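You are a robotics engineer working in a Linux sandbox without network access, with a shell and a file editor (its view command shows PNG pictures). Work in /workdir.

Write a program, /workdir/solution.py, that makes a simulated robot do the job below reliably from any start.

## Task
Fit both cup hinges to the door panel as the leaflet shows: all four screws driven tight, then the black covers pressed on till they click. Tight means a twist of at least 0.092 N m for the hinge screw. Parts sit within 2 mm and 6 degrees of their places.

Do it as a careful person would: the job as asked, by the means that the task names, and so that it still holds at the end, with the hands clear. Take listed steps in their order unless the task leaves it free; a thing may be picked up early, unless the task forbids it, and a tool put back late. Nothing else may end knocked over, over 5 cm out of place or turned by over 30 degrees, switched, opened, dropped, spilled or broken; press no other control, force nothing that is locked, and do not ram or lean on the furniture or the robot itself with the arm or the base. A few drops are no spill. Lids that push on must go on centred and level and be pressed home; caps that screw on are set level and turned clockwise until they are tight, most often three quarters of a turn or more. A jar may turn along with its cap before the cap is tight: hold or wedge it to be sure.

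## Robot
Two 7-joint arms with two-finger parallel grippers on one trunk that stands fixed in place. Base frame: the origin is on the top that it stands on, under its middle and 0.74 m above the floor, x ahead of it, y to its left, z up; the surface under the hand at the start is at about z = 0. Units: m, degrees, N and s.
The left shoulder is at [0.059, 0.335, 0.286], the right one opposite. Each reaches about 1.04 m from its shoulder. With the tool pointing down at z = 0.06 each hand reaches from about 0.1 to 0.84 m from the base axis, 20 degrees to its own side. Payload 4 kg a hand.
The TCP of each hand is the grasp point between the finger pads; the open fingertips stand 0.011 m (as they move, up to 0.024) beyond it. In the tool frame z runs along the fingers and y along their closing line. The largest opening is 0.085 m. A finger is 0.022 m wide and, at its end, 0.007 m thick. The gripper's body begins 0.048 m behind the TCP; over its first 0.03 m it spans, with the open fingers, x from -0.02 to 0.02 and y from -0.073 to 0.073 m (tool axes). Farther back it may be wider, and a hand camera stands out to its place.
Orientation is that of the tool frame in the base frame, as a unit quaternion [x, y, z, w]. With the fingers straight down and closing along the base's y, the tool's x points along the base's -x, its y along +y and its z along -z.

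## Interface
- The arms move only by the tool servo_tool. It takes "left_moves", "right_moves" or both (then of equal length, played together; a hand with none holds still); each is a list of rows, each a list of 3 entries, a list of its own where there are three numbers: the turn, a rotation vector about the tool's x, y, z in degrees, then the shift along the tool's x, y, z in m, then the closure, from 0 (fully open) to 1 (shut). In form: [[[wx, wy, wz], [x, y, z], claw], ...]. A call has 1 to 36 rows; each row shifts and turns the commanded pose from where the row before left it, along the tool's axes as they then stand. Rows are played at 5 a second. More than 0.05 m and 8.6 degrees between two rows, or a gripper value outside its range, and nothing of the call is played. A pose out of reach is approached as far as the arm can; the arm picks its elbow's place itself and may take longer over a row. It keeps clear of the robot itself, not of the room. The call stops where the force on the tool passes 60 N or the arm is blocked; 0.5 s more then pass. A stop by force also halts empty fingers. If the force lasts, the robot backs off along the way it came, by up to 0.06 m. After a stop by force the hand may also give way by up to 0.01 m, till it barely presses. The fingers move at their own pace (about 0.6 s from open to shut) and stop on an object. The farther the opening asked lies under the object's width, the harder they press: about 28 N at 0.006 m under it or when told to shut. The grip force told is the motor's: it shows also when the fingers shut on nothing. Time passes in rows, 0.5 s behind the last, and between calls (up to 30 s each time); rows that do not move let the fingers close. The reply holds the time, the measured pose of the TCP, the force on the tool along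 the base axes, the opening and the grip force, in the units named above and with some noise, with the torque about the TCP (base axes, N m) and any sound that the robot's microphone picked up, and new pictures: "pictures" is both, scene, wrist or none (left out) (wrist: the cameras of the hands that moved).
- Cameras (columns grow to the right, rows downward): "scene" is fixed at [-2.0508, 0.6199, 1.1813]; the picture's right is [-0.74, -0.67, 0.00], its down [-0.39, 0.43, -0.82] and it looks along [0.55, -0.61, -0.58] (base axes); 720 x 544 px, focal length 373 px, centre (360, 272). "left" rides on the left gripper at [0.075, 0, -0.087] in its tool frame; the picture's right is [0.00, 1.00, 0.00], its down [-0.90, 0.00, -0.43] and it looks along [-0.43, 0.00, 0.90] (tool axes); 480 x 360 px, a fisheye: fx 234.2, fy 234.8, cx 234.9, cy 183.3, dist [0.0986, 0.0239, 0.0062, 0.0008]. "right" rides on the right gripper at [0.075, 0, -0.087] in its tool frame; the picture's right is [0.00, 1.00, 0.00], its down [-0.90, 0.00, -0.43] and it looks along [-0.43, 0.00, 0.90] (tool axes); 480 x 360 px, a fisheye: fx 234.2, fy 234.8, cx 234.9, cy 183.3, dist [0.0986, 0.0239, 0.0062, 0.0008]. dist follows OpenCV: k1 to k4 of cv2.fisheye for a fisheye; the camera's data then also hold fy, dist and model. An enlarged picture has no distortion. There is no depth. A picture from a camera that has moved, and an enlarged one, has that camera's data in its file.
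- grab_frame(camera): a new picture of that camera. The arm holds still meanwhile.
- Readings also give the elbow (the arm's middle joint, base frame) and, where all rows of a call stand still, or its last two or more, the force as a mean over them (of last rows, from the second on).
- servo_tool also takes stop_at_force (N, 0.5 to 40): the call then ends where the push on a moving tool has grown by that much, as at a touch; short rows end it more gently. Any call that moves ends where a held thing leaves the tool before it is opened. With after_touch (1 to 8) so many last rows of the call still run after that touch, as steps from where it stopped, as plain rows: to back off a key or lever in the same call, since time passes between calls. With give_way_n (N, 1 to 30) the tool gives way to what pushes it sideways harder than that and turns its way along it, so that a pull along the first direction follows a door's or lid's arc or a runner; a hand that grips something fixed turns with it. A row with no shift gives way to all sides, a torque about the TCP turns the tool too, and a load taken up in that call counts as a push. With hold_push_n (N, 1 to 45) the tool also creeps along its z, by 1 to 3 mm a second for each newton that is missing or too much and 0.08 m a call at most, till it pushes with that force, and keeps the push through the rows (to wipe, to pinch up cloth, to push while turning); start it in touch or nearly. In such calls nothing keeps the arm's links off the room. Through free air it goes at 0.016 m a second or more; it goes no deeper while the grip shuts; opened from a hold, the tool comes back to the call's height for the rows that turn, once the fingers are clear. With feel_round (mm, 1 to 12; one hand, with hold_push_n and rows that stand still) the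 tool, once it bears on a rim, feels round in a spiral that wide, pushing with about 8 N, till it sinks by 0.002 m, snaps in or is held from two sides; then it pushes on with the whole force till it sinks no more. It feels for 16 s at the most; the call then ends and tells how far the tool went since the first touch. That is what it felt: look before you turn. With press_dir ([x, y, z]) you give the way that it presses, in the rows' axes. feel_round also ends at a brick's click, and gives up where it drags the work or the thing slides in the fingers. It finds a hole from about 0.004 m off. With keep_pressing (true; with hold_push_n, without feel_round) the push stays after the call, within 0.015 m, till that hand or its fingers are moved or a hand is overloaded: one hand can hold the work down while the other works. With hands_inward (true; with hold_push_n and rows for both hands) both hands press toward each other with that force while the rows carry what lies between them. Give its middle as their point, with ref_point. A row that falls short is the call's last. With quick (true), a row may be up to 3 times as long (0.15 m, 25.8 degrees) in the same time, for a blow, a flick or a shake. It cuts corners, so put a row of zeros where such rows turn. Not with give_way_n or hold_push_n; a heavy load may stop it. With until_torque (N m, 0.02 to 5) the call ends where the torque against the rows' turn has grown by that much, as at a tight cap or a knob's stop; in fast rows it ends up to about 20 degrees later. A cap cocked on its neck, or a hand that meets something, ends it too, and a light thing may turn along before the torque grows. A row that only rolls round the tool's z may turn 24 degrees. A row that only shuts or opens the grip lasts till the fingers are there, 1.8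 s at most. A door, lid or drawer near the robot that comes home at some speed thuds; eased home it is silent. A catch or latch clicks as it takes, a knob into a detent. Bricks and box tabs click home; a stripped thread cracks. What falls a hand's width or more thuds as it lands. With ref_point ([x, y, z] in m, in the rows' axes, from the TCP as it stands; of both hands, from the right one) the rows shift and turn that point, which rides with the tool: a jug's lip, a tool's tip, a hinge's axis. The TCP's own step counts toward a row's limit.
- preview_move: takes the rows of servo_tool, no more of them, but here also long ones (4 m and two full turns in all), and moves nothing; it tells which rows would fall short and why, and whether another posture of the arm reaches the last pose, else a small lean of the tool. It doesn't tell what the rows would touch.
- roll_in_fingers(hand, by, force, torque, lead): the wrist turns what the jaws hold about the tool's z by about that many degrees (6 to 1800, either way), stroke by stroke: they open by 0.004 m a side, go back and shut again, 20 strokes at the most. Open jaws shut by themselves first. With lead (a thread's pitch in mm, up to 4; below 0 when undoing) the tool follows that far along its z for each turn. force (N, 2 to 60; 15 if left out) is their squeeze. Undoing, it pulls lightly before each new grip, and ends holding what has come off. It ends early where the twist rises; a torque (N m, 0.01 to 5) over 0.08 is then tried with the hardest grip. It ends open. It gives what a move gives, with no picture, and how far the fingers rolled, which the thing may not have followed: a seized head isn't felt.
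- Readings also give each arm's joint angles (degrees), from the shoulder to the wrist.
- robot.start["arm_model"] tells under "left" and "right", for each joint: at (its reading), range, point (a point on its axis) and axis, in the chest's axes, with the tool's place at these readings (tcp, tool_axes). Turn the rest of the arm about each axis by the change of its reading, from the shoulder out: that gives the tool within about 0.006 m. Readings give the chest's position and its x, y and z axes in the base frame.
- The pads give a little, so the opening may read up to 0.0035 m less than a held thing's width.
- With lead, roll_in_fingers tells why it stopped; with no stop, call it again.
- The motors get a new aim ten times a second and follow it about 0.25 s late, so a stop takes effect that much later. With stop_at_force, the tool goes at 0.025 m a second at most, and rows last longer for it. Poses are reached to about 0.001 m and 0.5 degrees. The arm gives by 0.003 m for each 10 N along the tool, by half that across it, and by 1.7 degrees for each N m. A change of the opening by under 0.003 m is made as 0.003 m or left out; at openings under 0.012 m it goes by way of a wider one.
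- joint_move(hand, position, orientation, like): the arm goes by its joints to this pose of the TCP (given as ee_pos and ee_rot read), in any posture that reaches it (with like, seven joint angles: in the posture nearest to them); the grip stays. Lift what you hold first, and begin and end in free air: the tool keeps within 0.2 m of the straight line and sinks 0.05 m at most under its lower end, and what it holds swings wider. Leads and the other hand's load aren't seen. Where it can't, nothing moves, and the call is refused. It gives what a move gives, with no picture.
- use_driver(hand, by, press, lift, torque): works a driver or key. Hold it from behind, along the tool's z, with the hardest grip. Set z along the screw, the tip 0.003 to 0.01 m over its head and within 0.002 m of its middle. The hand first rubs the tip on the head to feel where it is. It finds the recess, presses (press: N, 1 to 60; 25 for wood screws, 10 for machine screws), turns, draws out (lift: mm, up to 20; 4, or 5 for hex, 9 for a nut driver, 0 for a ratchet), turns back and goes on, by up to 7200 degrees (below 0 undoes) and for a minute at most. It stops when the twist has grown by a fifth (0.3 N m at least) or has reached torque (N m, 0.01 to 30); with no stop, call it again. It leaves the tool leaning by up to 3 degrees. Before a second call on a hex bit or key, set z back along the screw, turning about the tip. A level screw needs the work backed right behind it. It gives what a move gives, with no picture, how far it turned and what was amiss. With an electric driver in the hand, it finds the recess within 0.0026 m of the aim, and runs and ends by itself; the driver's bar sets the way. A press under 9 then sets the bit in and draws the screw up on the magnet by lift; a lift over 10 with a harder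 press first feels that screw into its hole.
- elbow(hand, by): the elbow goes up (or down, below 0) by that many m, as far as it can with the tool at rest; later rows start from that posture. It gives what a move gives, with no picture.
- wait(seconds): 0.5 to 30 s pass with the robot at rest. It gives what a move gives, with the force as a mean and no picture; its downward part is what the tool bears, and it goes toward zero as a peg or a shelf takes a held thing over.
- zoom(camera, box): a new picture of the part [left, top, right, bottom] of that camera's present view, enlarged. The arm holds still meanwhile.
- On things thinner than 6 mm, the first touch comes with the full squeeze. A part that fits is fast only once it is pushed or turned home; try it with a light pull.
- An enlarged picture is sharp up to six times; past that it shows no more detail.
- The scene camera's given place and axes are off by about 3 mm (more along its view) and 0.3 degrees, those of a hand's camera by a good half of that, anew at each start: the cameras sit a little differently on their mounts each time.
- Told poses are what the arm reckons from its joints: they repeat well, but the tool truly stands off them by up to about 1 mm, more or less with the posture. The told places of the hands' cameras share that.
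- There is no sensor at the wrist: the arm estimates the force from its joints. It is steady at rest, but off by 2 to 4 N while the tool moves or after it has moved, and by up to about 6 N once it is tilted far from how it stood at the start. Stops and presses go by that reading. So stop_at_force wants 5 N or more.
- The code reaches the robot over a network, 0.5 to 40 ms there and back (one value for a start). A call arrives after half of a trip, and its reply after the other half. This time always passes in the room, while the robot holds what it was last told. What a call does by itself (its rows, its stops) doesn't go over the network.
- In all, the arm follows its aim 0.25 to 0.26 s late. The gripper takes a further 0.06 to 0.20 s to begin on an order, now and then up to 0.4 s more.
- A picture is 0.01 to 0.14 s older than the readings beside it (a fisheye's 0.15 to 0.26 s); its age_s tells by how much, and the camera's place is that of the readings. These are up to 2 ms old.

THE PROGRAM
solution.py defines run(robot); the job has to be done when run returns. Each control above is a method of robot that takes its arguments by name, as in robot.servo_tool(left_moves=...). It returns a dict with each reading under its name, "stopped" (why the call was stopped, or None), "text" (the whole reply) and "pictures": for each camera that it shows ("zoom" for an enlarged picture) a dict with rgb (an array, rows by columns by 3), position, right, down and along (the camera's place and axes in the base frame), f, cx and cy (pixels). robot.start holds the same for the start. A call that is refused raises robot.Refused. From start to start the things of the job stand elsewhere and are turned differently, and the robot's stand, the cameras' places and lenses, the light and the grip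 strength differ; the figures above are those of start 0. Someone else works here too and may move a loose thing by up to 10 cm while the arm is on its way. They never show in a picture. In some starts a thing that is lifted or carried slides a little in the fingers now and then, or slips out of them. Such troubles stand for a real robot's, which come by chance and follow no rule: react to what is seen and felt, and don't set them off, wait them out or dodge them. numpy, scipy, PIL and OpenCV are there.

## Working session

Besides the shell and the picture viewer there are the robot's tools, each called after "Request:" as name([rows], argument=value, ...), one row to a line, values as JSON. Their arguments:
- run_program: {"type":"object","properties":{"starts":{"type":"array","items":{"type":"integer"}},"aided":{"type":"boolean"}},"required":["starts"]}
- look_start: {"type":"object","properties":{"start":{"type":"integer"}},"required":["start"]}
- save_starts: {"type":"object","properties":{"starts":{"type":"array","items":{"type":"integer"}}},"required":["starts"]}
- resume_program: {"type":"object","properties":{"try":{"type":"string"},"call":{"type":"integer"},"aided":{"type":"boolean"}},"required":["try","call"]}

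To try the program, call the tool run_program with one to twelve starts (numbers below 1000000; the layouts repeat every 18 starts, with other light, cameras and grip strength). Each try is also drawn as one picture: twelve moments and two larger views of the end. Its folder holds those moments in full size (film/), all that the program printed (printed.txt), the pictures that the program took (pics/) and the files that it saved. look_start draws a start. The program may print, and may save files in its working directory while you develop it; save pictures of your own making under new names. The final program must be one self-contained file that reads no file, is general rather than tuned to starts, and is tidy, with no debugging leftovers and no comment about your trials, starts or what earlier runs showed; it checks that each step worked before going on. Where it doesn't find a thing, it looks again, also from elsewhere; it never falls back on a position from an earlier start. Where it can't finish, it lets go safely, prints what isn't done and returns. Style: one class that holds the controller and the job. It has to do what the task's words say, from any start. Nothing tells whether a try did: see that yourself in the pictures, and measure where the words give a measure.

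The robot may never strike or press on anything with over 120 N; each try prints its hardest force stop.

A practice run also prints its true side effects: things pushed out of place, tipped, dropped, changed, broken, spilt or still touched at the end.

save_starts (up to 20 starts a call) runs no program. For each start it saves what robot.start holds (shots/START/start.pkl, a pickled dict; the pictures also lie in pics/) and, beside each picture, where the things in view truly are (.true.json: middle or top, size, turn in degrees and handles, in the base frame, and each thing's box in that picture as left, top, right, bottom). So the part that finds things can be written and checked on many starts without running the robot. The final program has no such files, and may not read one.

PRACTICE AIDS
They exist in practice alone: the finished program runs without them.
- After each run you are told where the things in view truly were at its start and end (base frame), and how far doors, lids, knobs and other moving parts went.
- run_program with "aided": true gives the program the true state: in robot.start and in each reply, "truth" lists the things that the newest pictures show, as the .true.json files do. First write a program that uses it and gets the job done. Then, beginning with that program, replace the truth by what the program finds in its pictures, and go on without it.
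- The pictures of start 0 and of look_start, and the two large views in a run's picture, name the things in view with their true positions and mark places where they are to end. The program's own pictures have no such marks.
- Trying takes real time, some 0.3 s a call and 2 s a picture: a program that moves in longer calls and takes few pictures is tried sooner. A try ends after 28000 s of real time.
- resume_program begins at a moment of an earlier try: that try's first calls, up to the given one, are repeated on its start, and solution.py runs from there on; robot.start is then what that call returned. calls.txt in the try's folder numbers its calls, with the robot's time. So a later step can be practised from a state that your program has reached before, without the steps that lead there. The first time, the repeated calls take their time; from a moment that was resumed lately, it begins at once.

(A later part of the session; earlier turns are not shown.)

```bash
cd /workdir && cat src/f_job.py
```

```text
# ---------------------------------------------------------------- the robot at its job

class HingeFitter:
    """One hand works at a time while the other is parked. A step whose check fails is a setback;
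    it is then begun again from a new look, with other choices."""

    def __init__(self, robot):
        self.robot, self.state, self.sounds = robot, robot.start, ''
        self.arms = {hand: arm_model(robot.start, hand) for hand in HANDS}
        for arm, other in zip(self.arms.values(), reversed(self.arms.values())):
            arm.fence = boxes_of([Item(model=UPPER_ARM, frame=placed(other.shoulder * [1, 1, 0]))])
        self.lens = {hand: as_view(robot.start['pictures'][hand], np.eye(4)) for hand in HANDS}
        self.mount = {hand: inverse(self.tool(hand)) @ told_camera(robot.start['pictures'][hand]) for hand in HANDS}
        self.claw = {hand: 0.0 for hand in HANDS}
        self.hand, self.awake, self.parked, self.load = HANDS[0], False, False, None
        self.things, self.missed_at, self.mirages, self.dead_ends = [], [], [], []
        self.stand = self.add(STAND, np.eye(4))
        self.wall = self.add(WALL, placed((0.565, 0, 0)))
        self.unseen = self.add(UNSEEN, placed((0, 1.2, 0)))
        self.panel = self.driver = self.block = None
        self.cups = [Item(name=f'the {side} hinge', seat=placed((x * MM, y * MM, CUP_FLOOR)), hinge=None, cover=None)
                     for side, (x, y) in zip(('right', 'left'), CUPS)]
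        self.holes = [Item(name=f'the {side} screw of {cup.name}', cup=cup, y=y, screw=None, tried=False, tight=False)
                      for cup in self.cups for side, y in zip(('right', 'left'), HOLES_Y)]
        self.setbacks, self.dice = 0, np.random.default_rng(0)

    # ------------------------------------------------------------ readings and what is known

    def call(self, name, **arguments):
        try:
            reply = getattr(self.robot, name)(**arguments)
        except self.robot.Refused as refusal:
            raise Trouble(f'{name} was refused: {refusal}')
        if 'left_ee_pos' in reply:
            self.state = reply
        self.sounds += str(reply.get('heard') or '')
        return reply

    def reading(self, name, hand=None):
        return np.array(self.state[f'{hand or self.hand}_{name}'])

    def tool(self, hand=None):
        frame = placed(self.reading('ee_pos', hand))
        frame[:3, :3] = Rotation.from_quat(self.reading('ee_rot', hand)).as_matrix()
        return frame

    def joints(self, hand=None):
        return np.radians(self.reading('joint angles', hand))

    def add(self, model, frame, score=1.0):
        """Notes a thing. Its seat is its frame on the panel once it is fitted there."""
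        self.things.append(Item(model=model, frame=frame, score=score, seat=None, examined=False, moves=0))
        return self.things[-1]

    def miss(self, thing, point):
        """Forgets a thing, which is to be looked for round a point."""
        self.things.remove(thing)
        self.missed_at.append(point[:2])

    def loose(self, model):
        return [thing for thing in self.things if thing.model.name == model.name and thing.seat is None]

    def fitted(self):
        return [thing for thing in self.things if thing.seat is not None]

    def fix(self, thing, seat):
        thing.frame, thing.seat = self.panel.frame @ seat, seat

    def move_panel(self, frame):
        self.panel.frame = frame
        for thing in self.fitted():
            self.fix(thing, thing.seat)

    def move_block(self, frame):
        self.block.frame, self.driver.frame = frame, frame @ DRIVER.rest

    @staticmethod
    def flange(cup, y=0.0):
        """The frame on the panel's face under a point of a hinge's flange."""
        return cup.seat @ placed((FLANGE_X * MM, y * MM, PANEL_TOP - CUP_FLOOR))

    def obstacles(self, *spared):
        """The boxes of all that stands about, but for faint sightings."""
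        spared += (self.load.thing,) if self.load else ()
        return boxes_of(thing for thing in self.things if thing not in spared and thing.score > 0.11)

    def spheres(self, hand):
        """The room that a hand takes as it is now."""
        spheres = hand_spheres(min(self.reading('opening', hand), 0.085))
        if self.load and hand == self.hand:
            return np.vstack([spheres, load_spheres(self.load.thing.model, self.load.hold)])
        return spheres

    def pads(self):
        return [(fingers(round(self.reading('opening') / MM)), self.tool())]

    def in_hand(self):
        return [(self.load.thing.model, self.tool() @ self.load.hold)] if self.load else []

    # ------------------------------------------------------------ moving

    def rows(self, frames):
        steps = [inverse(first) @ second for first, second in zip([self.tool(), *frames], frames)]
        return [[Rotation.from_matrix(step[:3, :3]).as_rotvec(degrees=True).tolist(), step[:3, 3].tolist(),
                 self.claw[self.hand]] for step in steps]

    def play(self, frames, **options):
        """Takes the tool through frames and lets it come to rest. Tells whether a wanted touch
        ended the move."""
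        rows, stopped = self.rows([*frames, frames[-1], frames[-1]]), None
        while rows and not stopped:
            stopped = self.call('servo_tool', **{f'{self.hand}_moves': rows[:36]}, **options)['stopped']
            rows = rows[36:]
        if stopped:
            self.call('wait', seconds=0.6)
        if self.load and self.reading('opening') < self.load.grasp.width - 4 * MM:
            thing, self.load = self.load.thing, None
            self.miss(thing, self.tool()[:3, 3])
            raise Trouble(f'the {thing.model.name} slipped out of the fingers')
        if stopped and not options:
            raise Trouble(f'a move was stopped: {stopped}')
        return bool(stopped)

    def slide(self, frame, step=0.02, **options):
        return self.play(between(self.tool(), frame, step), **options)

    def rise(self, height, step=0.015):
        self.slide(shifted(self.tool(), UP * height), step)

    def feel(self, height, force=8, step=4 * MM):
        """Goes straight up or down until it touches or has come that far. Tells whether it touched."""
        return self.slide(shifted(self.tool(), UP * height), step, stop_at_force=force)

    def settle(self, frame, point, tolerance):
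        """Goes to a frame and corrects until a point of the tool is where that frame puts it."""
        self.slide(frame, 0.012)
        for _ in range(10):
            error = apply(frame, point) - apply(self.tool(), point)
            if np.linalg.norm(error * [1, 1, 0.3]) < tolerance:
                break
            self.slide(shifted(self.tool(), 0.6 * error))

    def grip(self, opening):
        claw = float(np.clip(1 - opening / 0.085, 0, 1))
        if claw != self.claw[self.hand]:
            self.claw[self.hand] = claw
            self.play([self.tool()])

    def would_fall_short(self, frames):
        rows = self.rows([*frames[5:-1:len(frames) // 36 + 1], frames[-1]])
        return f'{self.hand} hand would fall short' in self.call('preview_move', **{f'{self.hand}_moves': rows})

    def travel(self, goal):
        """Takes the hand to a frame by a way that is clear."""
        way = route(self.arms[self.hand], self.joints(), self.tool(), goal, self.spheres(self.hand), self.obstacles())
        if way and not self.would_fall_short(way.frames):
            self.parked = False
            for leg in (way.frames[5:6], way.frames[6:-5], [goal]):
                corners = [self.tool(), *leg]
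                if not alike(corners[0], corners[-1], 3 * MM, 2):
                    self.play([frame for a, b in zip(corners, corners[1:]) for frame in between(a, b, 0.035, 8)])
        if not alike(self.tool(), goal, 8 * MM, 4):
            self.dead_ends.append(goal)
            raise Trouble('the arm has no clear way to its goal')

    def raise_elbow(self):
        """Undoes the sideways drift of the elbow that long moves leave behind."""
        shoulder_bend, swivel = np.degrees(self.joints()[1:3])
        if 30 < abs(swivel) and (shoulder_bend > 0 or abs(swivel) < 60):
            self.call('elbow', hand=self.hand, by=0.2)

    def park(self):
        """Takes the hand up and aside, and leaves the arm in its plain posture."""
        if self.parked:
            return
        shoulder, bearing = self.arms[self.hand].shoulder * [1, 1, 0], 55 * SIDE[self.hand]
        frame = tool_frames([*shoulder + 0.36 * direction(bearing) + 0.35 * UP, bearing + 180, 0])
        try:
            self.travel(frame)
            self.raise_elbow()
        except Trouble:
            self.feel(0.36 - self.tool()[2, 3], 15, 0.03)
            outward = (self.tool()[:3, 3] - shoulder) * [1, 1, 0]
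            self.slide(shifted(self.tool(), 0.3 * unit(outward) - outward), 0.03)
        if not alike(self.tool(), frame, 0.02, 5) or np.abs(self.joints()[[2, 4]]).max() > 0.6:
            self.call('joint_move', hand=self.hand, position=frame[:3, 3].tolist(), like=[-bearing, 10, 0, 90, 0, 80, 0],
                      orientation=Rotation.from_matrix(frame[:3, :3]).as_quat().tolist())
        self.parked = True

    def use(self, hand):
        if hand != self.hand:
            self.park()
            self.hand = hand

    def choose(self, options):
        """The cheapest option whose hand can go through all its stops. An option has a hand, a cost
        and stops (frame, spheres, boxes). After setbacks the costs are shaken, to try other ways."""
        best, ways, found = None, {}, 0
        for option in options:
            option.total = option.cost + (option.hand != self.hand) * 0.4 + self.dice.random() * min(self.setbacks, 4) * 0.3
        for option in sorted(options, key=lambda option: option.total):
            if found >= 4 or len(ways) > 80 or best and option.total > best.total - 0.3:
                break
            joints, frame, key = self.joints(option.hand), self.tool(option.hand), option.hand.encode()
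            for goal, spheres, boxes in option.stops:
                key += goal.tobytes()
                if key not in ways:
                    ways[key] = route(self.arms[option.hand], joints, frame, goal, spheres, boxes)
                if ways[key] is None:
                    break
                option.total += ways[key].cost + 3 * sum(alike(goal, end, 0.015, 8) for end in self.dead_ends)
                joints, frame = ways[key].joints, goal
            else:
                found += 1
                best = option if best is None or option.total < best.total else best
        return best

    def plan(self, options):
        """Chooses among options; if none can be reached, again from a better posture."""
        if not self.load:
            self.raise_elbow()
        option = self.choose(options)
        if options and not option:
            self.raise_elbow() if self.load else self.park()
            option = self.choose(options)
        return option

    # ------------------------------------------------------------ seeing

    def camera(self):
        return self.tool() @ self.mount[self.hand]

    def overview(self):
        """The upper part of the hand camera's picture, where the fingers are not in the way."""
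        picture = self.call('grab_frame', camera=self.hand)['pictures'][self.hand]
        return as_view({**picture, 'rgb': picture['rgb'][:205]}, self.camera(), self.in_hand())

    def closeup(self, point, size, in_front=None):
        """An enlarged picture that reaches by size to all sides of a point."""
        local, lens = apply(inverse(self.camera()), point), self.lens[self.hand]
        pixels = lens_pixels(lens, (local[:2] + circle(2 * size, corners=4)) / local[2])
        corners = np.clip([pixels.min(0), pixels.max(0)], 0, lens.rgb.shape[1::-1])
        picture = self.call('zoom', camera=self.hand, box=[int(value) for value in corners.flat])['pictures']['zoom']
        return as_view(picture, self.camera(), self.pads() + self.in_hand() if in_front is None else in_front)

    def calibrate(self):
        """Finds how far the camera sits off its told place, from where it shows the open pads."""
        tool, model = self.tool(), fingers(round(self.reading('opening') / MM, 1))
        views = [self.closeup(apply(tool, (0.011, side * 0.0455, -0.007)), 0.018, ()) for side in (-1, 1)]
        shifts = (grid((4, 5, 5), 1) * [1, 0.6, 1.4] * MM) @ tool[:3, :3].T
        frame, score = best_shift(model, tool, shifts, views, 'xyz', (5, 2, 1), axes=tool)
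        if score > 0.17:
            self.mount[self.hand] = inverse(frame) @ self.camera()

    def look_at(self, point, distances, slant, yaws, leans=(0, 12, -12, 25, -25, 40)):
        """Brings a camera to one of the distances from a point, which it then sees at a slant
        from the fingers' direction. Of the leans of its sight line, small ones are preferred."""
        ray, options, boxes = np.array([-np.sin(np.radians(slant)), 0, np.cos(np.radians(slant))]), [], self.obstacles()
        sights = list(product(distances, yaws, leans))
        screens = boxes_of(thing for thing in self.things if thing.model in (HINGE, DRIVER, BLOCK, RACK, LEAFLET, STAND))
        for hand in (self.hand,) if self.load else HANDS:
            eye, spheres = self.mount[hand][:3, 3], self.spheres(hand)
            frames = np.array([tool_frames([*point, yaw, slant + lean]) @ placed(-eye - distance * ray)
                               for distance, yaw, lean in sights])
            costs = strain(self.arms[hand], frames[:, None], spheres + [0, 0, 0, 5 * MM], boxes)
            options += [Item(hand=hand, stops=[(frame, spheres, boxes)],
                             cost=cost + (lean / 20) ** 2 + 3 * (distance / distances[0] - 1)
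                             + 3 * screened(point + UP * 5 * MM, apply(frame, eye), screens, 2 * MM))
                        for frame, cost, (distance, _, lean) in zip(frames, costs, sights) if cost < np.inf]
        option = self.plan(options)
        if option is None:
            raise Trouble('no camera can be brought over the place')
        self.use(option.hand)
        self.travel(option.stops[0][0])

    def look_over(self, point):
        self.look_at(np.array([*point[:2], 0]), (0.41, 0.46, 0.58), 8, range(0, 360, 90))
        if not self.load:
            self.grip(0.085)
        return self.overview()

    def find(self, model, spots, level, step, sure):
        """Looks down on one spot after another until a large thing shows. Gives its frame and the views."""
        views = []
        for spot in spots:
            views.append(self.look_over(spot))
            centre = np.array([*spot[:2], 0])
            guesses = scan(model, [placed(centre, yaw) for yaw in range(-60, 61, 4)], views[-1],
                           placed(centre + UP * level), 0.25, step, 4)
            frame, score = best_fit(refine(model, guess, views[-1:], blurs=(2, 1)) for guess in guesses)
< truncated lines 293-539 >
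... move a loose part that hems a thing in."""
        near = [other for model in (HINGE, COVER) for other in self.loose(model)
                if other is not thing and difference(other.frame, thing.frame)[0] < 0.1]
        return near and self.relay(min(near, key=lambda other: difference(other.frame, thing.frame)[0]))

    def fetch(self, model, goals):
        """Takes up a part so that it can be brought to one of the goals. Where it lies badly for
        that, it is first set down on the panel in a better way."""
        for _ in range(5):
            if self.load:
                return
            thing = self.driver if model is DRIVER else self.pick(model)
            option = direct = self.plan(self.transfers(thing, thing.frame, goals, True))
            if model is not DRIVER and not (direct and direct.total < 5 + 2 * thing.moves):
                option = self.relay(thing, goals) or direct or self.make_room(thing)
            if not option:
                thing.score *= 0.5
                break
            if self.take(option) and option is not direct:
                option.thing.moves += 1
                self.set_down([option.goal])
        if not self.load:
            raise Trouble(f'no way to take the {model.name} was found')

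    def take(self, option):
        """Takes up a thing, unless a close look shows that it lies otherwise than was thought."""
        thing, grasp_, model, planned = option.thing, option.grasp, option.thing.model, option.thing.frame
        self.use(option.hand)
        self.grip(min(grasp_.opening, self.reading('opening')))
        self.travel(option.stops[0][0])
        self.grip(grasp_.opening)
        if not (self.locate_driver() if model is DRIVER else self.locate(thing)) or not alike(planned, thing.frame, 0.01, 12):
            return False
        target = thing.frame @ inverse(grasp_.hold)
        self.settle(shifted(target, UP * model.hover * (0.4 if model is SCREW else 0.9)), grasp_.spot, MM)
        self.feel(target[2, 3] + 2 * MM - self.tool()[2, 3], step=3 * MM)
        if self.tool()[2, 3] < target[2, 3] + 4 * MM:
            self.settle(target, grasp_.spot, (0.35 if model is SCREW else 0.8) * MM)
            miss = (apply(inverse(self.tool()) @ target, grasp_.spot) - grasp_.spot) * [1, 0, 1]
            self.grip(0)
            if abs(self.reading('opening') - grasp_.width) < 2.5 * MM:
                self.load = Item(thing=thing, grasp=grasp_, hold=shifted(grasp_.hold, miss))
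                self.rise(model.hover, 0.008)
                return True
            self.grip(grasp_.opening)
        self.dead_ends.append(option.stops[0][0])
        self.rise(target[2, 3] + model.hover - self.tool()[2, 3])
        raise Trouble(f'the fingers did not get hold of the {model.name}')

    def bring(self, goals):
        """Carries the load to where the way in to the best of the goals begins. Gives that goal."""
        load, boxes, spheres = self.load, self.obstacles(), self.spheres(self.hand)
        option = self.plan([Item(hand=self.hand, goal=goal, cost=cost, stops=[(entry, spheres, boxes)])
                            for goal, entry, cost in self.arrivals(self.hand, load.grasp, load.hold, goals, boxes)])
        if option is None:
            raise Trouble(f'no way to bring the {load.thing.model.name} was found')
        self.travel(option.stops[0][0])
        return option.goal

    def present(self, model, goals):
        """Fetches a part, brings it to one of the goals and makes sure how it is held. Gives the goal."""
        self.fetch(model, goals)
        goal = self.bring(goals(self.load.hold))
        if not self.locate_load():
            self.put_aside()
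            raise Trouble(f'the {model.name} did not sit well in the fingers')
        return goal

    def height_over(self, frame, point=np.zeros(3)):
        return (apply(self.tool() @ self.load.hold, point) - apply(frame, point))[2]

    def hover(self, frame, height, point=np.zeros(3), tolerance=0.5 * MM):
        """Brings the load over a frame and down to a height, with its given point precisely in place.
        After setbacks it aims a little aside. Tells whether it got there without a touch."""
        aside = self.dice.uniform(-1, 1, 3) * [1, 1, 0] * min(self.setbacks, 4) * 0.25 * MM
        target = shifted(frame @ inverse(self.load.hold), aside + UP * height)
        self.slide(shifted(target, UP * max(self.height_over(frame, point) - height, 0)), 0.012)
        if self.feel(height - self.height_over(frame, point)):
            return False
        self.settle(target, apply(self.load.hold, point), tolerance)
        return True

    def insert(self, frame, height, slack, point=np.zeros(3), force=6):
        """Lowers the load from a height into its frame. If it stops short by more than the slack,
        it is lifted clear again."""
        if self.hover(frame, height, point, slack / 7):
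            self.feel(-height - 4 * MM, force, min(height / 6, 2 * MM))
        if self.height_over(frame, point) > slack:
            self.rise(height + 0.01, 4 * MM)
            raise Trouble(f'the {self.load.thing.model.name} did not go in')

    def release(self, spare, height):
        """Opens the fingers by so much and lifts them off. Gives the thing."""
        load, self.load = self.load, None
        load.thing.frame = self.tool() @ load.hold
        self.grip(load.grasp.width + spare)
        self.rise(height, 6 * MM)
        return load.thing

    def set_down(self, goals):
        goal, model = self.bring(goals), self.load.thing.model
        if self.hover(goal.frame, 4 * MM, tolerance=MM):
            self.feel(-(4.5 if model is SCREW else 8) * MM, 6, MM)
        vars(self.release(0.012, model.hover)).update(frame=goal.frame, examined=False)

    def put_aside(self):
        """Sets the load down on the panel or where it came from; the driver goes into its block."""
        thing = self.load.thing
        if thing is self.driver:
            self.return_driver()
        else:
            self.set_down(self.rests(thing.model) + [Item(frame=thing.frame, cost=2, way=[UP * thing.model.hover, UP * 2 * MM])])

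    # ------------------------------------------------------------ the steps of the job

    def fit_hinge(self, cup):
        def goals(hold):
            frame = self.panel.frame @ cup.seat
            aside = (frame @ inverse(hold))[:3, 1] * (0.06 if abs(hold[1, 1]) > 0.7 else 0.045)
            return [Item(frame=frame, cost=0, way=[side * aside + UP * 0.06, UP * 0.06, UP * 0.03, UP * 0]) for side in (-1, 1)]

        self.present(HINGE, goals)
        self.locate_panel(cup.seat @ placed(UP * (PANEL_TOP - CUP_FLOOR)))
        seat = self.panel.frame @ cup.seat
        self.insert(seat, PANEL_TOP - CUP_FLOOR + 3 * MM, 4 * MM, force=8)
        hinge = self.release(0.02, HINGE.hover)
        view = self.closeup(apply(seat, UP * HINGE.level), HINGE.size)
        frame, score = best_fit(refine(HINGE, turned(seat, yaw) @ LEAN, [view], blurs=(5, 3, 1.5),
                                       others=[(PANEL, self.panel.frame)]) for yaw in (-6, 0, 6))
        hinge.model, hinge.frame = HINGE, frame
        if score < HINGE.sure or not alike(frame, seat @ LEAN, 3 * MM, 1.5 + 0.2 * self.setbacks):
            raise Trouble('the hinge does not sit true in its cup')
        cup.hinge, cup.seat = hinge, turned(cup.seat, wrap(heading(frame[:3, 0]) - heading(seat[:3, 0])))
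        self.fix(hinge, cup.seat @ LEAN)

    def stand_screw(self, hole):
        seat = self.flange(hole.cup, hole.y)

        def goals(hold):
            frames = [(turned(self.panel.frame @ seat @ STANDING, yaw), yaw) for yaw in range(-150, 181, 30)]
            return [Item(frame=frame, cost=(yaw / 120) ** 2, yaw=yaw,
                         way=[side * frame[:3, 1] * 0.03 + UP * 0.025, UP * 0.025, UP * 0])
                    for frame, yaw in frames for side in (-1, 1)]

        if hole.tried and not self.load:
            self.look_at(apply(self.panel.frame @ seat, UP * 8 * MM), (0.18, 0.22), 12, range(0, 360, 30), (-30, 30))
            self.locate_panel(seat)
            hole.tried = self.locate_screw(hole)
            if hole.tried:
                return
        goal = self.present(SCREW, goals)
        entry = self.tool()
        self.locate_panel(seat)
        self.insert(turned(self.panel.frame @ seat @ STANDING, goal.yaw), 4.7 * MM, 1.7 * MM, SCREW_TIP, 5)
        hole.screw, hole.tried = self.release(7 * MM, 0.025), True
        self.slide(entry, 0.012)
        self.fix(hole.screw, seat @ STANDING)
        self.locate_panel(seat)
        if not self.locate_screw(hole):
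            raise Trouble('the screw did not stay in its hole')

    def drive_screw(self, hole):
        seat = self.flange(hole.cup, hole.y)

        def goals(hold):
            frames = [turned(self.panel.frame @ hole.screw.seat, yaw) for yaw in range(0, 360, 30)]
            return [Item(frame=frame, cost=0.5 * (1 + (frame @ inverse(hold))[0, 0]),
                         way=[UP * 0.035 - (frame @ inverse(hold))[:3, 0] * 0.018, UP * 0.012, -UP * 0.012])
                    for frame in frames]

        yaw = heading(self.present(DRIVER, goals).frame[:3, 0])
        self.locate_panel(seat)
        if not self.locate_screw(hole):
            raise Trouble('the screw is no longer in its hole')
        head = apply(hole.screw.frame, UP * 2.1 * MM)
        if not self.hover(placed(head, yaw), 7 * MM):
            self.rise(0.01)
            raise Trouble('the driver touched something on its way down')
        self.sounds = ''
        self.call('use_driver', hand=self.hand, by=7200, press=12, lift=5, torque=0.13)
        deepest, clicked = self.tool(), 'click' in self.sounds
        self.withdraw()
        self.locate_load()
        if not clicked or (deepest @ self.load.hold)[2, 3] > (self.panel.frame @ seat @ DRIVEN)[2, 3] + 2 * MM:
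            raise Trouble('the screw was not driven home')
        hole.tight = True
        self.fix(hole.screw, seat @ DRIVEN)
        self.fix(hole.cup.hinge, hole.cup.seat)

    def withdraw(self):
        """Eases the bit out of the screw, so that it doesn't lift the panel."""
        for _ in range(5):
            self.rise(2 * MM, MM)
        self.rise(0.03, 0.005)

    def return_driver(self):
        home = self.block.frame @ DRIVER.rest
        aside = -(home @ inverse(self.load.hold))[:3, 0] * 0.025
        self.bring([Item(frame=home, cost=0, way=[aside + UP * 0.1, UP * 0.08, UP * 0])])
        self.locate_load()
        frame, score = match(BLOCK, self.block.frame, self.closeup(apply(self.block.frame, UP * BLOCK.level), BLOCK.size), 0.02)
        if score < BLOCK.sure:
            spots = [self.block.frame[:2, 3] + shift for shift in ((0, 0), (-0.08, 0), (0, -0.08))]
            self.block.frame = self.find(BLOCK, spots, BLOCK.level, 2 * MM, 0.3)[0]
            raise Trouble('the tool block is not where it was seen')
        self.block.frame = frame
        self.insert(frame @ DRIVER.rest, 0.07, 6 * MM)
        self.release(0.03, 0.06)
        self.move_block(frame)

    def fit_cover(self, cup):
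        seat = self.flange(cup)

        def goals(hold):
            frame = self.panel.frame @ seat
            back = -frame[:3, 0] * 0.012
            return [Item(frame=turned(frame, yaw), yaw=yaw, cost=0.5 * (1 + (turned(frame, yaw) @ inverse(hold))[0, 0]),
                         way=[back + UP * 0.075, back + UP * 0.02, UP * 0.011, UP * 0]) for yaw in (0, 180)]

        for sighting in self.loose(SCREW):
            self.things.remove(sighting)
        goal = self.present(COVER, goals)
        self.locate_panel(seat)
        frame, self.sounds = turned(self.panel.frame @ seat, goal.yaw), ''
        self.slide(shifted(frame @ inverse(self.load.hold), goal.way[1]), 0.012)
        if self.hover(frame, 9 * MM, tolerance=0.3 * MM):
            self.feel(-0.011, 6, MM)
        while ('snap' not in self.sounds and self.reading('force')[2] < 34
               and -4 * MM < self.height_over(frame) < 4.5 * MM):
            self.rise(-1.5 * MM)
        if 'snap' not in self.sounds:
            self.rise(0.02, 4 * MM)
            raise Trouble('the cover did not click')
        cup.cover = self.release(0.019, 0.075)
        self.fix(cup.cover, seat)

    def wake(self):
        """Lifts both hands clear, parks them, and calibrates their cameras."""
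        for self.hand in HANDS:
            x, _, z = self.tool()[:3, 3]
            self.rise(max(0.33 - z, 0), 0.03)
            self.slide(shifted(self.tool(), (min(0.45 - x, 0), 0, 0)), 0.03)
        for self.hand in HANDS[::-1]:
            self.parked = False
            self.park()
            self.calibrate()
        self.awake = True

    def steps_left(self):
        """What remains to do, in its order, as (description, method, arguments)."""
        steps = [] if self.awake else [('get the arms ready', self.wake, ())]
        steps += [] if self.driver else [('find the panel and the parts', self.survey, ())]
        steps += [(f'fit {cup.name}', self.fit_hinge, (cup,)) for cup in self.cups if not cup.hinge]
        standing = [(f'set {hole.name}', self.stand_screw, (hole,)) for hole in self.holes if not hole.screw]
        driving = [(f'tighten {hole.name}', self.drive_screw, (hole,)) for hole in self.holes if not hole.tight]
        if self.load and self.load.thing is self.driver and (standing or not driving):
            steps.append(('put the driver back', self.return_driver, ()))
        return steps + standing + driving + [(f'press the cover on {cup.name}', self.fit_cover, (cup,))
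                                             for cup in self.cups if not cup.cover]

    def start_afresh(self):
        """Puts the load aside and takes the arm back to its plain posture."""
        if self.load:
            self.put_aside()
        self.park()

    def let_go(self):
        """Sets the load down right where it is, by touch, and lifts the hand clear."""
        if self.load:
            self.feel(-self.tool()[2, 3])
            self.release(0.015, 0.08)
        self.park()

    def attempt(self, description, step, arguments=()):
        try:
            step(*arguments)
        except Trouble as trouble:
            print(f'Trying to {description}: {trouble}.')
            return False
        return True

    def run(self):
        for _ in range(120):
            if not self.steps_left() or self.setbacks > 15:
                break
            if self.attempt(*self.steps_left()[0]):
                self.setbacks, self.dead_ends = 0, []
            else:
                self.setbacks += 1
                if self.setbacks % 4 == 0:
                    self.attempt('start afresh', self.start_afresh)
        if not self.attempt('clear the hands', self.start_afresh):
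            self.attempt('let go', self.let_go)
        for description, _, _ in self.steps_left():
            print(f'Not done: {description}.')


def run(robot):
    HingeFitter(robot).run()
```

```bash
cd /workdir && sed -n 290,545p src/f_job.py
```

```text
            guesses = scan(model, [placed(centre, yaw) for yaw in range(-60, 61, 4)], views[-1],
                           placed(centre + UP * level), 0.25, step, 4)
            frame, score = best_fit(refine(model, guess, views[-1:], blurs=(2, 1)) for guess in guesses)
            if score > sure:
                return frame, views
        raise Trouble(f'the {model.name} was not found')

    def find_panel(self, spots):
        frame, views = self.find(PANEL, spots, PANEL_TOP, 3 * MM, 0.38)
        self.panel = self.panel or self.add(PANEL, frame)
        self.move_panel(frame)
        return views

    def find_furnishings(self, views):
        """Finds what stands round the panel, and frees the room that was unseen until then."""
        centre = self.panel.frame[:3, 3]
        leaflets = [placed(centre + (0.17, 0, 0), yaw, 36.2) for yaw in (-4, 0, 4)]
        fits = {LEAFLET: sweep(LEAFLET, leaflets, views, (0.1, 0.15, 0)),
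                RACK: sweep(RACK, [placed(centre + (0.03, -0.43, 0))], views, (0.12, 0.12, 0)),
                SCREW_BLOCK: sweep(SCREW_BLOCK, [placed(centre - (0.19, 0, 0))], views, (0.07, 0.12, 0)),
                DRIVER: orange_handle(placed(centre + (0.05, 0.22, 0)) @ DRIVER.rest, views, 0.15)}
        if min(score for _, score in fits.values()) < 0.11:
            raise Trouble('not all that stands round the panel was found')
        things = {model: self.add(model, frame) for model, (frame, _) in fits.items()}
        self.driver = things[DRIVER]
        self.block = self.add(BLOCK, footing(DRIVER, self.driver.frame))
        self.add(HAND_TOOLS, self.block.frame)
        self.wall.frame = placed((things[LEAFLET].frame[0, 3] + 0.19, 0, 0))
        self.unseen.frame = placed((0, things[RACK].frame[1, 3] - 0.1, 0))

    def tiles(self, point):
        """Four enlarged pictures that cover the table round a point, with their middles."""
        centres = [np.array([*point[:2] + shift, 0]) for shift in rectangle(0.16, 0.16)]
        return [(self.closeup(centre, 0.105), centre) for centre in centres]

    def support(self, model, point, eye):
        """Where a part rests, on a cover, the panel or the table, that seems to rest at a point of the table."""
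        sight = (eye - point - UP * model.level) / (eye[2] - model.level)
        for thing in self.loose(COVER) * (model is SCREW) + [self.panel]:
            low, high = thing.model.boxes[0]
            spot = point + sight * (thing.frame[2, 3] + high[2])
            if (np.abs(apply(inverse(thing.frame), spot)) < high)[:2].all():
                return spot
        return point

    def on_rim(self, point, margin):
        """Whether a point is at an edge of the panel or at one of its cups."""
        local = apply(inverse(self.panel.frame), point)[:2]
        return (abs((np.abs(local) - PANEL.boxes[0][1][:2]).max()) < margin
                or min(np.linalg.norm(local - cup.seat[:2, 3]) for cup in self.cups) < 0.026 + margin)

    def note(self, model, frame, score, eye, screens, margin):
        """Keeps a sighting of a loose part, unless something known stands there."""
        def near(other, place):
            return np.linalg.norm((apply(place, other.middle) - apply(frame, model.middle))[:2]) < 0.45 * model.size

        point = footing(model, frame)[:3, 3] + UP * model.level
        if screened(point, eye, boxes_of(screens), margin) or not -0.07 < point[0] < self.wall.frame[0, 3]:
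            return
        score *= 0.6 ** sum(kind is model and near(kind, place) for kind, place in self.mirages)
        twins = [thing for thing in self.loose(model) if near(thing.model, thing.frame)]
        if not twins:
            self.add(model, frame, score)
        elif score > twins[0].score:
            vars(twins[0]).update(model=model, frame=frame, score=score)

    def find_parts(self, tiles, hinges):
        """Notes the hinges, of the given models, and the covers and screws that the tiles show."""
        screens = [thing for thing in self.things if thing is not self.panel
                   and not any(thing in self.loose(model) for model in (HINGE, COVER, SCREW))]
        for models in (hinges, [COVER]):
            wanted = 2 - sum(thing.model is models[0] for thing in self.fitted())
            for model, (view, centre) in product(models * (wanted > 0), tiles):
                eye = view.frame[:3, 3]
                for guess in sightings(model, centre, 0, view, 0.1, MM, 5):
                    point = footing(model, guess)[:3, 3]
                    guess = shifted(guess, self.support(model, point, eye) - point)
                    frame, score = refine(model, guess, [view], blurs=(2, 1), share=1)
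                    if score > 0.24:
                        score *= 0.6 if self.on_rim(footing(model, frame)[:3, 3], 0.01) else 1
                        self.note(model, frame, score, eye, screens, -2 * MM)
            for thing in sorted(self.loose(models[0]), key=lambda thing: -thing.score)[wanted:]:
                self.things.remove(thing)
            screens += self.loose(HINGE)
        for view, centre in tiles:
            eye = view.frame[:3, 3]
            for point, strength in specks(view, centre + UP * SCREW.level, 0.11):
                foot = self.support(SCREW, point - UP * SCREW.level, eye)
                doubtful = self.on_rim(foot, 0.006) or screened(point, eye, boxes_of(self.loose(COVER)), 4 * MM)
                self.note(SCREW, placed(foot) @ SCREW.rest, strength * (0.6 if doubtful else 1), eye, screens, 3 * MM)

    def survey_spots(self):
        y, shake = self.panel.frame[1, 3], self.dice.uniform(-0.02, 0.02, 2) * min(self.setbacks, 2)
        return [shake + spot for spot in ((0.42, y + 0.11), (0.12, y + 0.11), (0.12, y - 0.21), (0.42, y - 0.21))]

    def survey(self):
        views, tiles = self.find_panel([(0.36, y) for y in (0.15, 0.5, -0.2, 0.7, -0.5)]), []
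        x, y = self.panel.frame[:2, 3]
        views.append(self.look_over((min(x + 0.05, 0.42), y + 0.24)))
        for spot in self.survey_spots():
            views.append(self.look_over(spot))
            tiles += self.tiles(spot)
        views.append(self.look_over((min(x + 0.03, 0.42), y - 0.4)))
        self.move_panel(refine(PANEL, self.panel.frame, views, blurs=(2, 1), share=0)[0])
        self.find_furnishings(views)
        self.find_parts(tiles, [HINGE])

    def search(self, spots):
        """Looks for loose parts round the spots, from well over whatever may stand there."""
        if self.tool()[2, 3] < 0.15:
            self.feel(0.05)
        tiles = []
        for spot in spots:
            self.look_over(spot)
            tiles += self.tiles(spot)
        self.find_parts(tiles, HINGES)

    def locate(self, thing):
        """Takes a close look at a loose part. Tells whether it is there; if not, it is forgotten."""
        model, middle = thing.model, apply(thing.frame, thing.model.middle)
        view = self.closeup(middle, model.size)
        frame, score = match(model, thing.frame, view, 0.017)
        if model is SCREW:
            score *= glitter(view, frame) > 0.04
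        else:
            sight = (view.frame[:3, 3] - middle) / (view.frame[2, 3] - middle[2])
            askew = best_fit(refine(model, shifted(frame, sight * rise), [view], 'xyzXYZ', blurs=(5, 3, 1.5))
                             for rise in (-0.012, 0, 0.012))
            frame, score = askew if askew[1] > 1.2 * score else (frame, score)
        if score > model.sure:
            vars(thing).update(frame=frame, score=1.0, examined=True)
            return True
        self.mirages.append((model, thing.frame))
        if thing.score > 0.1:
            self.miss(thing, middle)
        else:
            self.things.remove(thing)
        return False

    def locate_driver(self):
        """Takes a close look at the driver's top from over it. Tells whether it is there."""
        view = self.closeup(apply(self.driver.frame, UP * 0.19), DRIVER.size)
        frame, score = match(DRIVER, self.driver.frame, view, 0.02)
        there = score > DRIVER.sure and orange_handle(frame, [view], 0)[1] > 0.15
        if not there:
            frame, _ = orange_handle(self.driver.frame, [self.look_over(self.driver.frame[:3, 3])], 0.13)
        self.move_block(footing(DRIVER, frame))
        return there

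    def locate_panel(self, seat):
        """Corrects the panel's place from a close look at one of its seats."""
        point, parts = seat[:3, 3], [(PANEL, np.eye(4))] + [(thing.model, thing.seat) for thing in self.fitted()]
        wide, near = [self.closeup(apply(self.panel.frame, point), size) for size in (0.09, 0.035)]
        frame, _ = best_shift(joined(parts, point, 0.12), self.panel.frame, grid((0.012, 0.012, 0), 1.5 * MM),
                              [wide], 'xyZ', share=0)
        frame, score = refine(joined(parts, point, 0.03), frame, [near], 'xy', share=0.4)
        if score < 0.25:
            self.find_panel([self.panel.frame[:2, 3] + shift for shift in ((0, 0), (0, 0.1), (0, -0.1))])
            raise Trouble('the panel is not where it was seen')
        self.move_panel(frame)

    def locate_load(self):
        """Finds how the held thing sits in the fingers. Tells whether it is still held well."""
        load, model, tool = self.load, self.load.thing.model, self.tool()
        views = [self.closeup(apply(tool @ load.hold, point), size, self.pads()) for point, size in model.details]
        frame, score = best_shift(model, tool @ load.hold, -UP * np.linspace(-0.4, 1, 71)[:, None] * model.play, views,
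                                  model.freedom, (5, 3, 1.5), axes=placed(yaw=tool_pose(tool)[3]), share=0)
        load.hold = inverse(tool) @ frame
        return score > model.sure and alike(load.hold, load.grasp.hold, 0.6 * model.play + MM, 8)

    def locate_screw(self, hole):
        """Tells whether a screw shows in a hole, and notes how deep it is in."""
        seat = self.flange(hole.cup, hole.y)
        view = self.closeup(apply(self.panel.frame @ seat, UP * 8 * MM), 0.018)
        frame, score = best_shift(SCREW, self.panel.frame @ seat @ (STANDING + DRIVEN) / 2, grid((0, 0, 5.5 * MM), 0.5 * MM),
                                  [view], 'xy', others=[(thing.model, thing.frame) for thing in (self.panel, hole.cup.hinge)])
        found = inverse(self.panel.frame @ seat) @ frame
        if score > SCREW.sure and np.linalg.norm(found[:2, 3]) < 2.5 * MM:
            hole.screw = hole.screw or self.add(SCREW, frame)
            self.fix(hole.screw, seat @ found)
        elif hole.screw:
            self.miss(hole.screw, frame[:3, 3])
            hole.screw = None
        return hole.screw is not None

    # ------------------------------------------------------------ taking and setting down

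    def arrivals(self, hand, grasp_, hold, goals, boxes):
        """The options to bring a part, so held, to goals. A goal has the part's frame, a cost,
        and the shifts from there along which the tool comes in."""
        ways = np.array([[shifted(goal.frame @ inverse(hold), shift) for shift in goal.way] for goal in goals])
        spheres = np.vstack([hand_spheres(grasp_.width), hand_spheres(min(grasp_.width + 7 * MM, 0.085))])
        costs = strain(self.arms[hand], ways, spheres, boxes)
        return [(goal, way[0], cost + goal.cost) for goal, way, cost in zip(goals, ways, costs) if cost < np.inf]

    def transfers(self, thing, frame, goals, final):
        """The options to take a thing from a frame and bring it to one of the goals."""
        model, boxes, options = thing.model, self.obstacles(thing), []
        all_boxes = boxes + boxes_of([Item(model=model, frame=frame)])
        for grasp_, hand in product(model.grasps, HANDS):
            if final and not grasp_.final:
                continue
            tool, spread = frame @ inverse(grasp_.hold), hand_spheres(grasp_.opening)
            way = np.array([shifted(tool, UP * model.hover * part) for part in (1, 0.5, 0)])
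            cost = strain(self.arms[hand], way[None], np.vstack([spread, hand_spheres(grasp_.width)]), boxes)[0]
            if cost < np.inf:
                laden = np.vstack([hand_spheres(grasp_.width), load_spheres(model, grasp_.hold)])
                options += [Item(hand=hand, thing=thing, grasp=grasp_, goal=goal, cost=grasp_.cost + cost + more,
                                 stops=[(way[0], spread, all_boxes), (entry, laden, boxes)])
                            for goal, entry, more in self.arrivals(hand, grasp_, grasp_.hold, goals(grasp_.hold), boxes)]
        return options

    def rests(self, model):
        """Goals that set a part down on a free place of the panel."""
        frames, boxes = [], self.obstacles(self.panel, self.stand)
        for x, y in product((-0.055, -0.01), (-0.09, 0, 0.09)):
            point = apply(self.panel.frame, (x, y, PANEL_TOP))
            if gaps(np.array([[*point, 0.04]]), boxes, 0)[0] > 0:
                frames += [placed(point, yaw) @ model.rest for yaw in range(0, 360, 30)]
        return [Item(frame=frame, cost=0, way=[UP * model.hover, UP * 2 * MM]) for frame in frames]

    def pick(self, model):
        """The loose part to take next; looks for one if none is known. A screw is too small
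        to be sure of from afar."""
        for _ in range(12):
            if self.missed_at:
                self.search([self.missed_at.pop()])
            if not self.loose(model):
                self.search(self.survey_spots())
            if not self.loose(model):
                break
            thing = max(self.loose(model), key=lambda part: part.score)
            if model is not SCREW or thing.examined:
                return thing
            thing.score *= 0.8
            self.look_at(apply(thing.frame, model.middle), (0.16, 0.19, 0.24), 17, range(0, 360, 30))
            if self.locate(thing):
                return thing
        raise Trouble(f'no loose {model.name} was found')

    def relay(self, thing, goals=None):
        """The option to move a thing onto the panel, so that it lies well for the goals, if any."""
        rests = self.rests(thing.model)
        for rest in rests if goals else ():
            rest.cost = min((option.cost for option in self.transfers(thing, rest.frame, goals, True)), default=np.inf)
        rests = [rest for rest in rests if rest.cost < np.inf]
        return self.plan(self.transfers(thing, thing.frame, lambda hold: rests, False)) if rests else None

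    def make_room(self, thing):
        """The option to move a loose part that hems a thing in."""
        near = [other for model in (HINGE, COVER) for other in self.loose(model)
                if other is not thing and difference(other.frame, thing.frame)[0] < 0.1]
        return near and self.relay(min(near, key=lambda other: difference(other.frame, thing.frame)[0]))

    def fetch(self, model, goals):
        """Takes up a part so that it can be brought to one of the goals. Where it lies badly for
```

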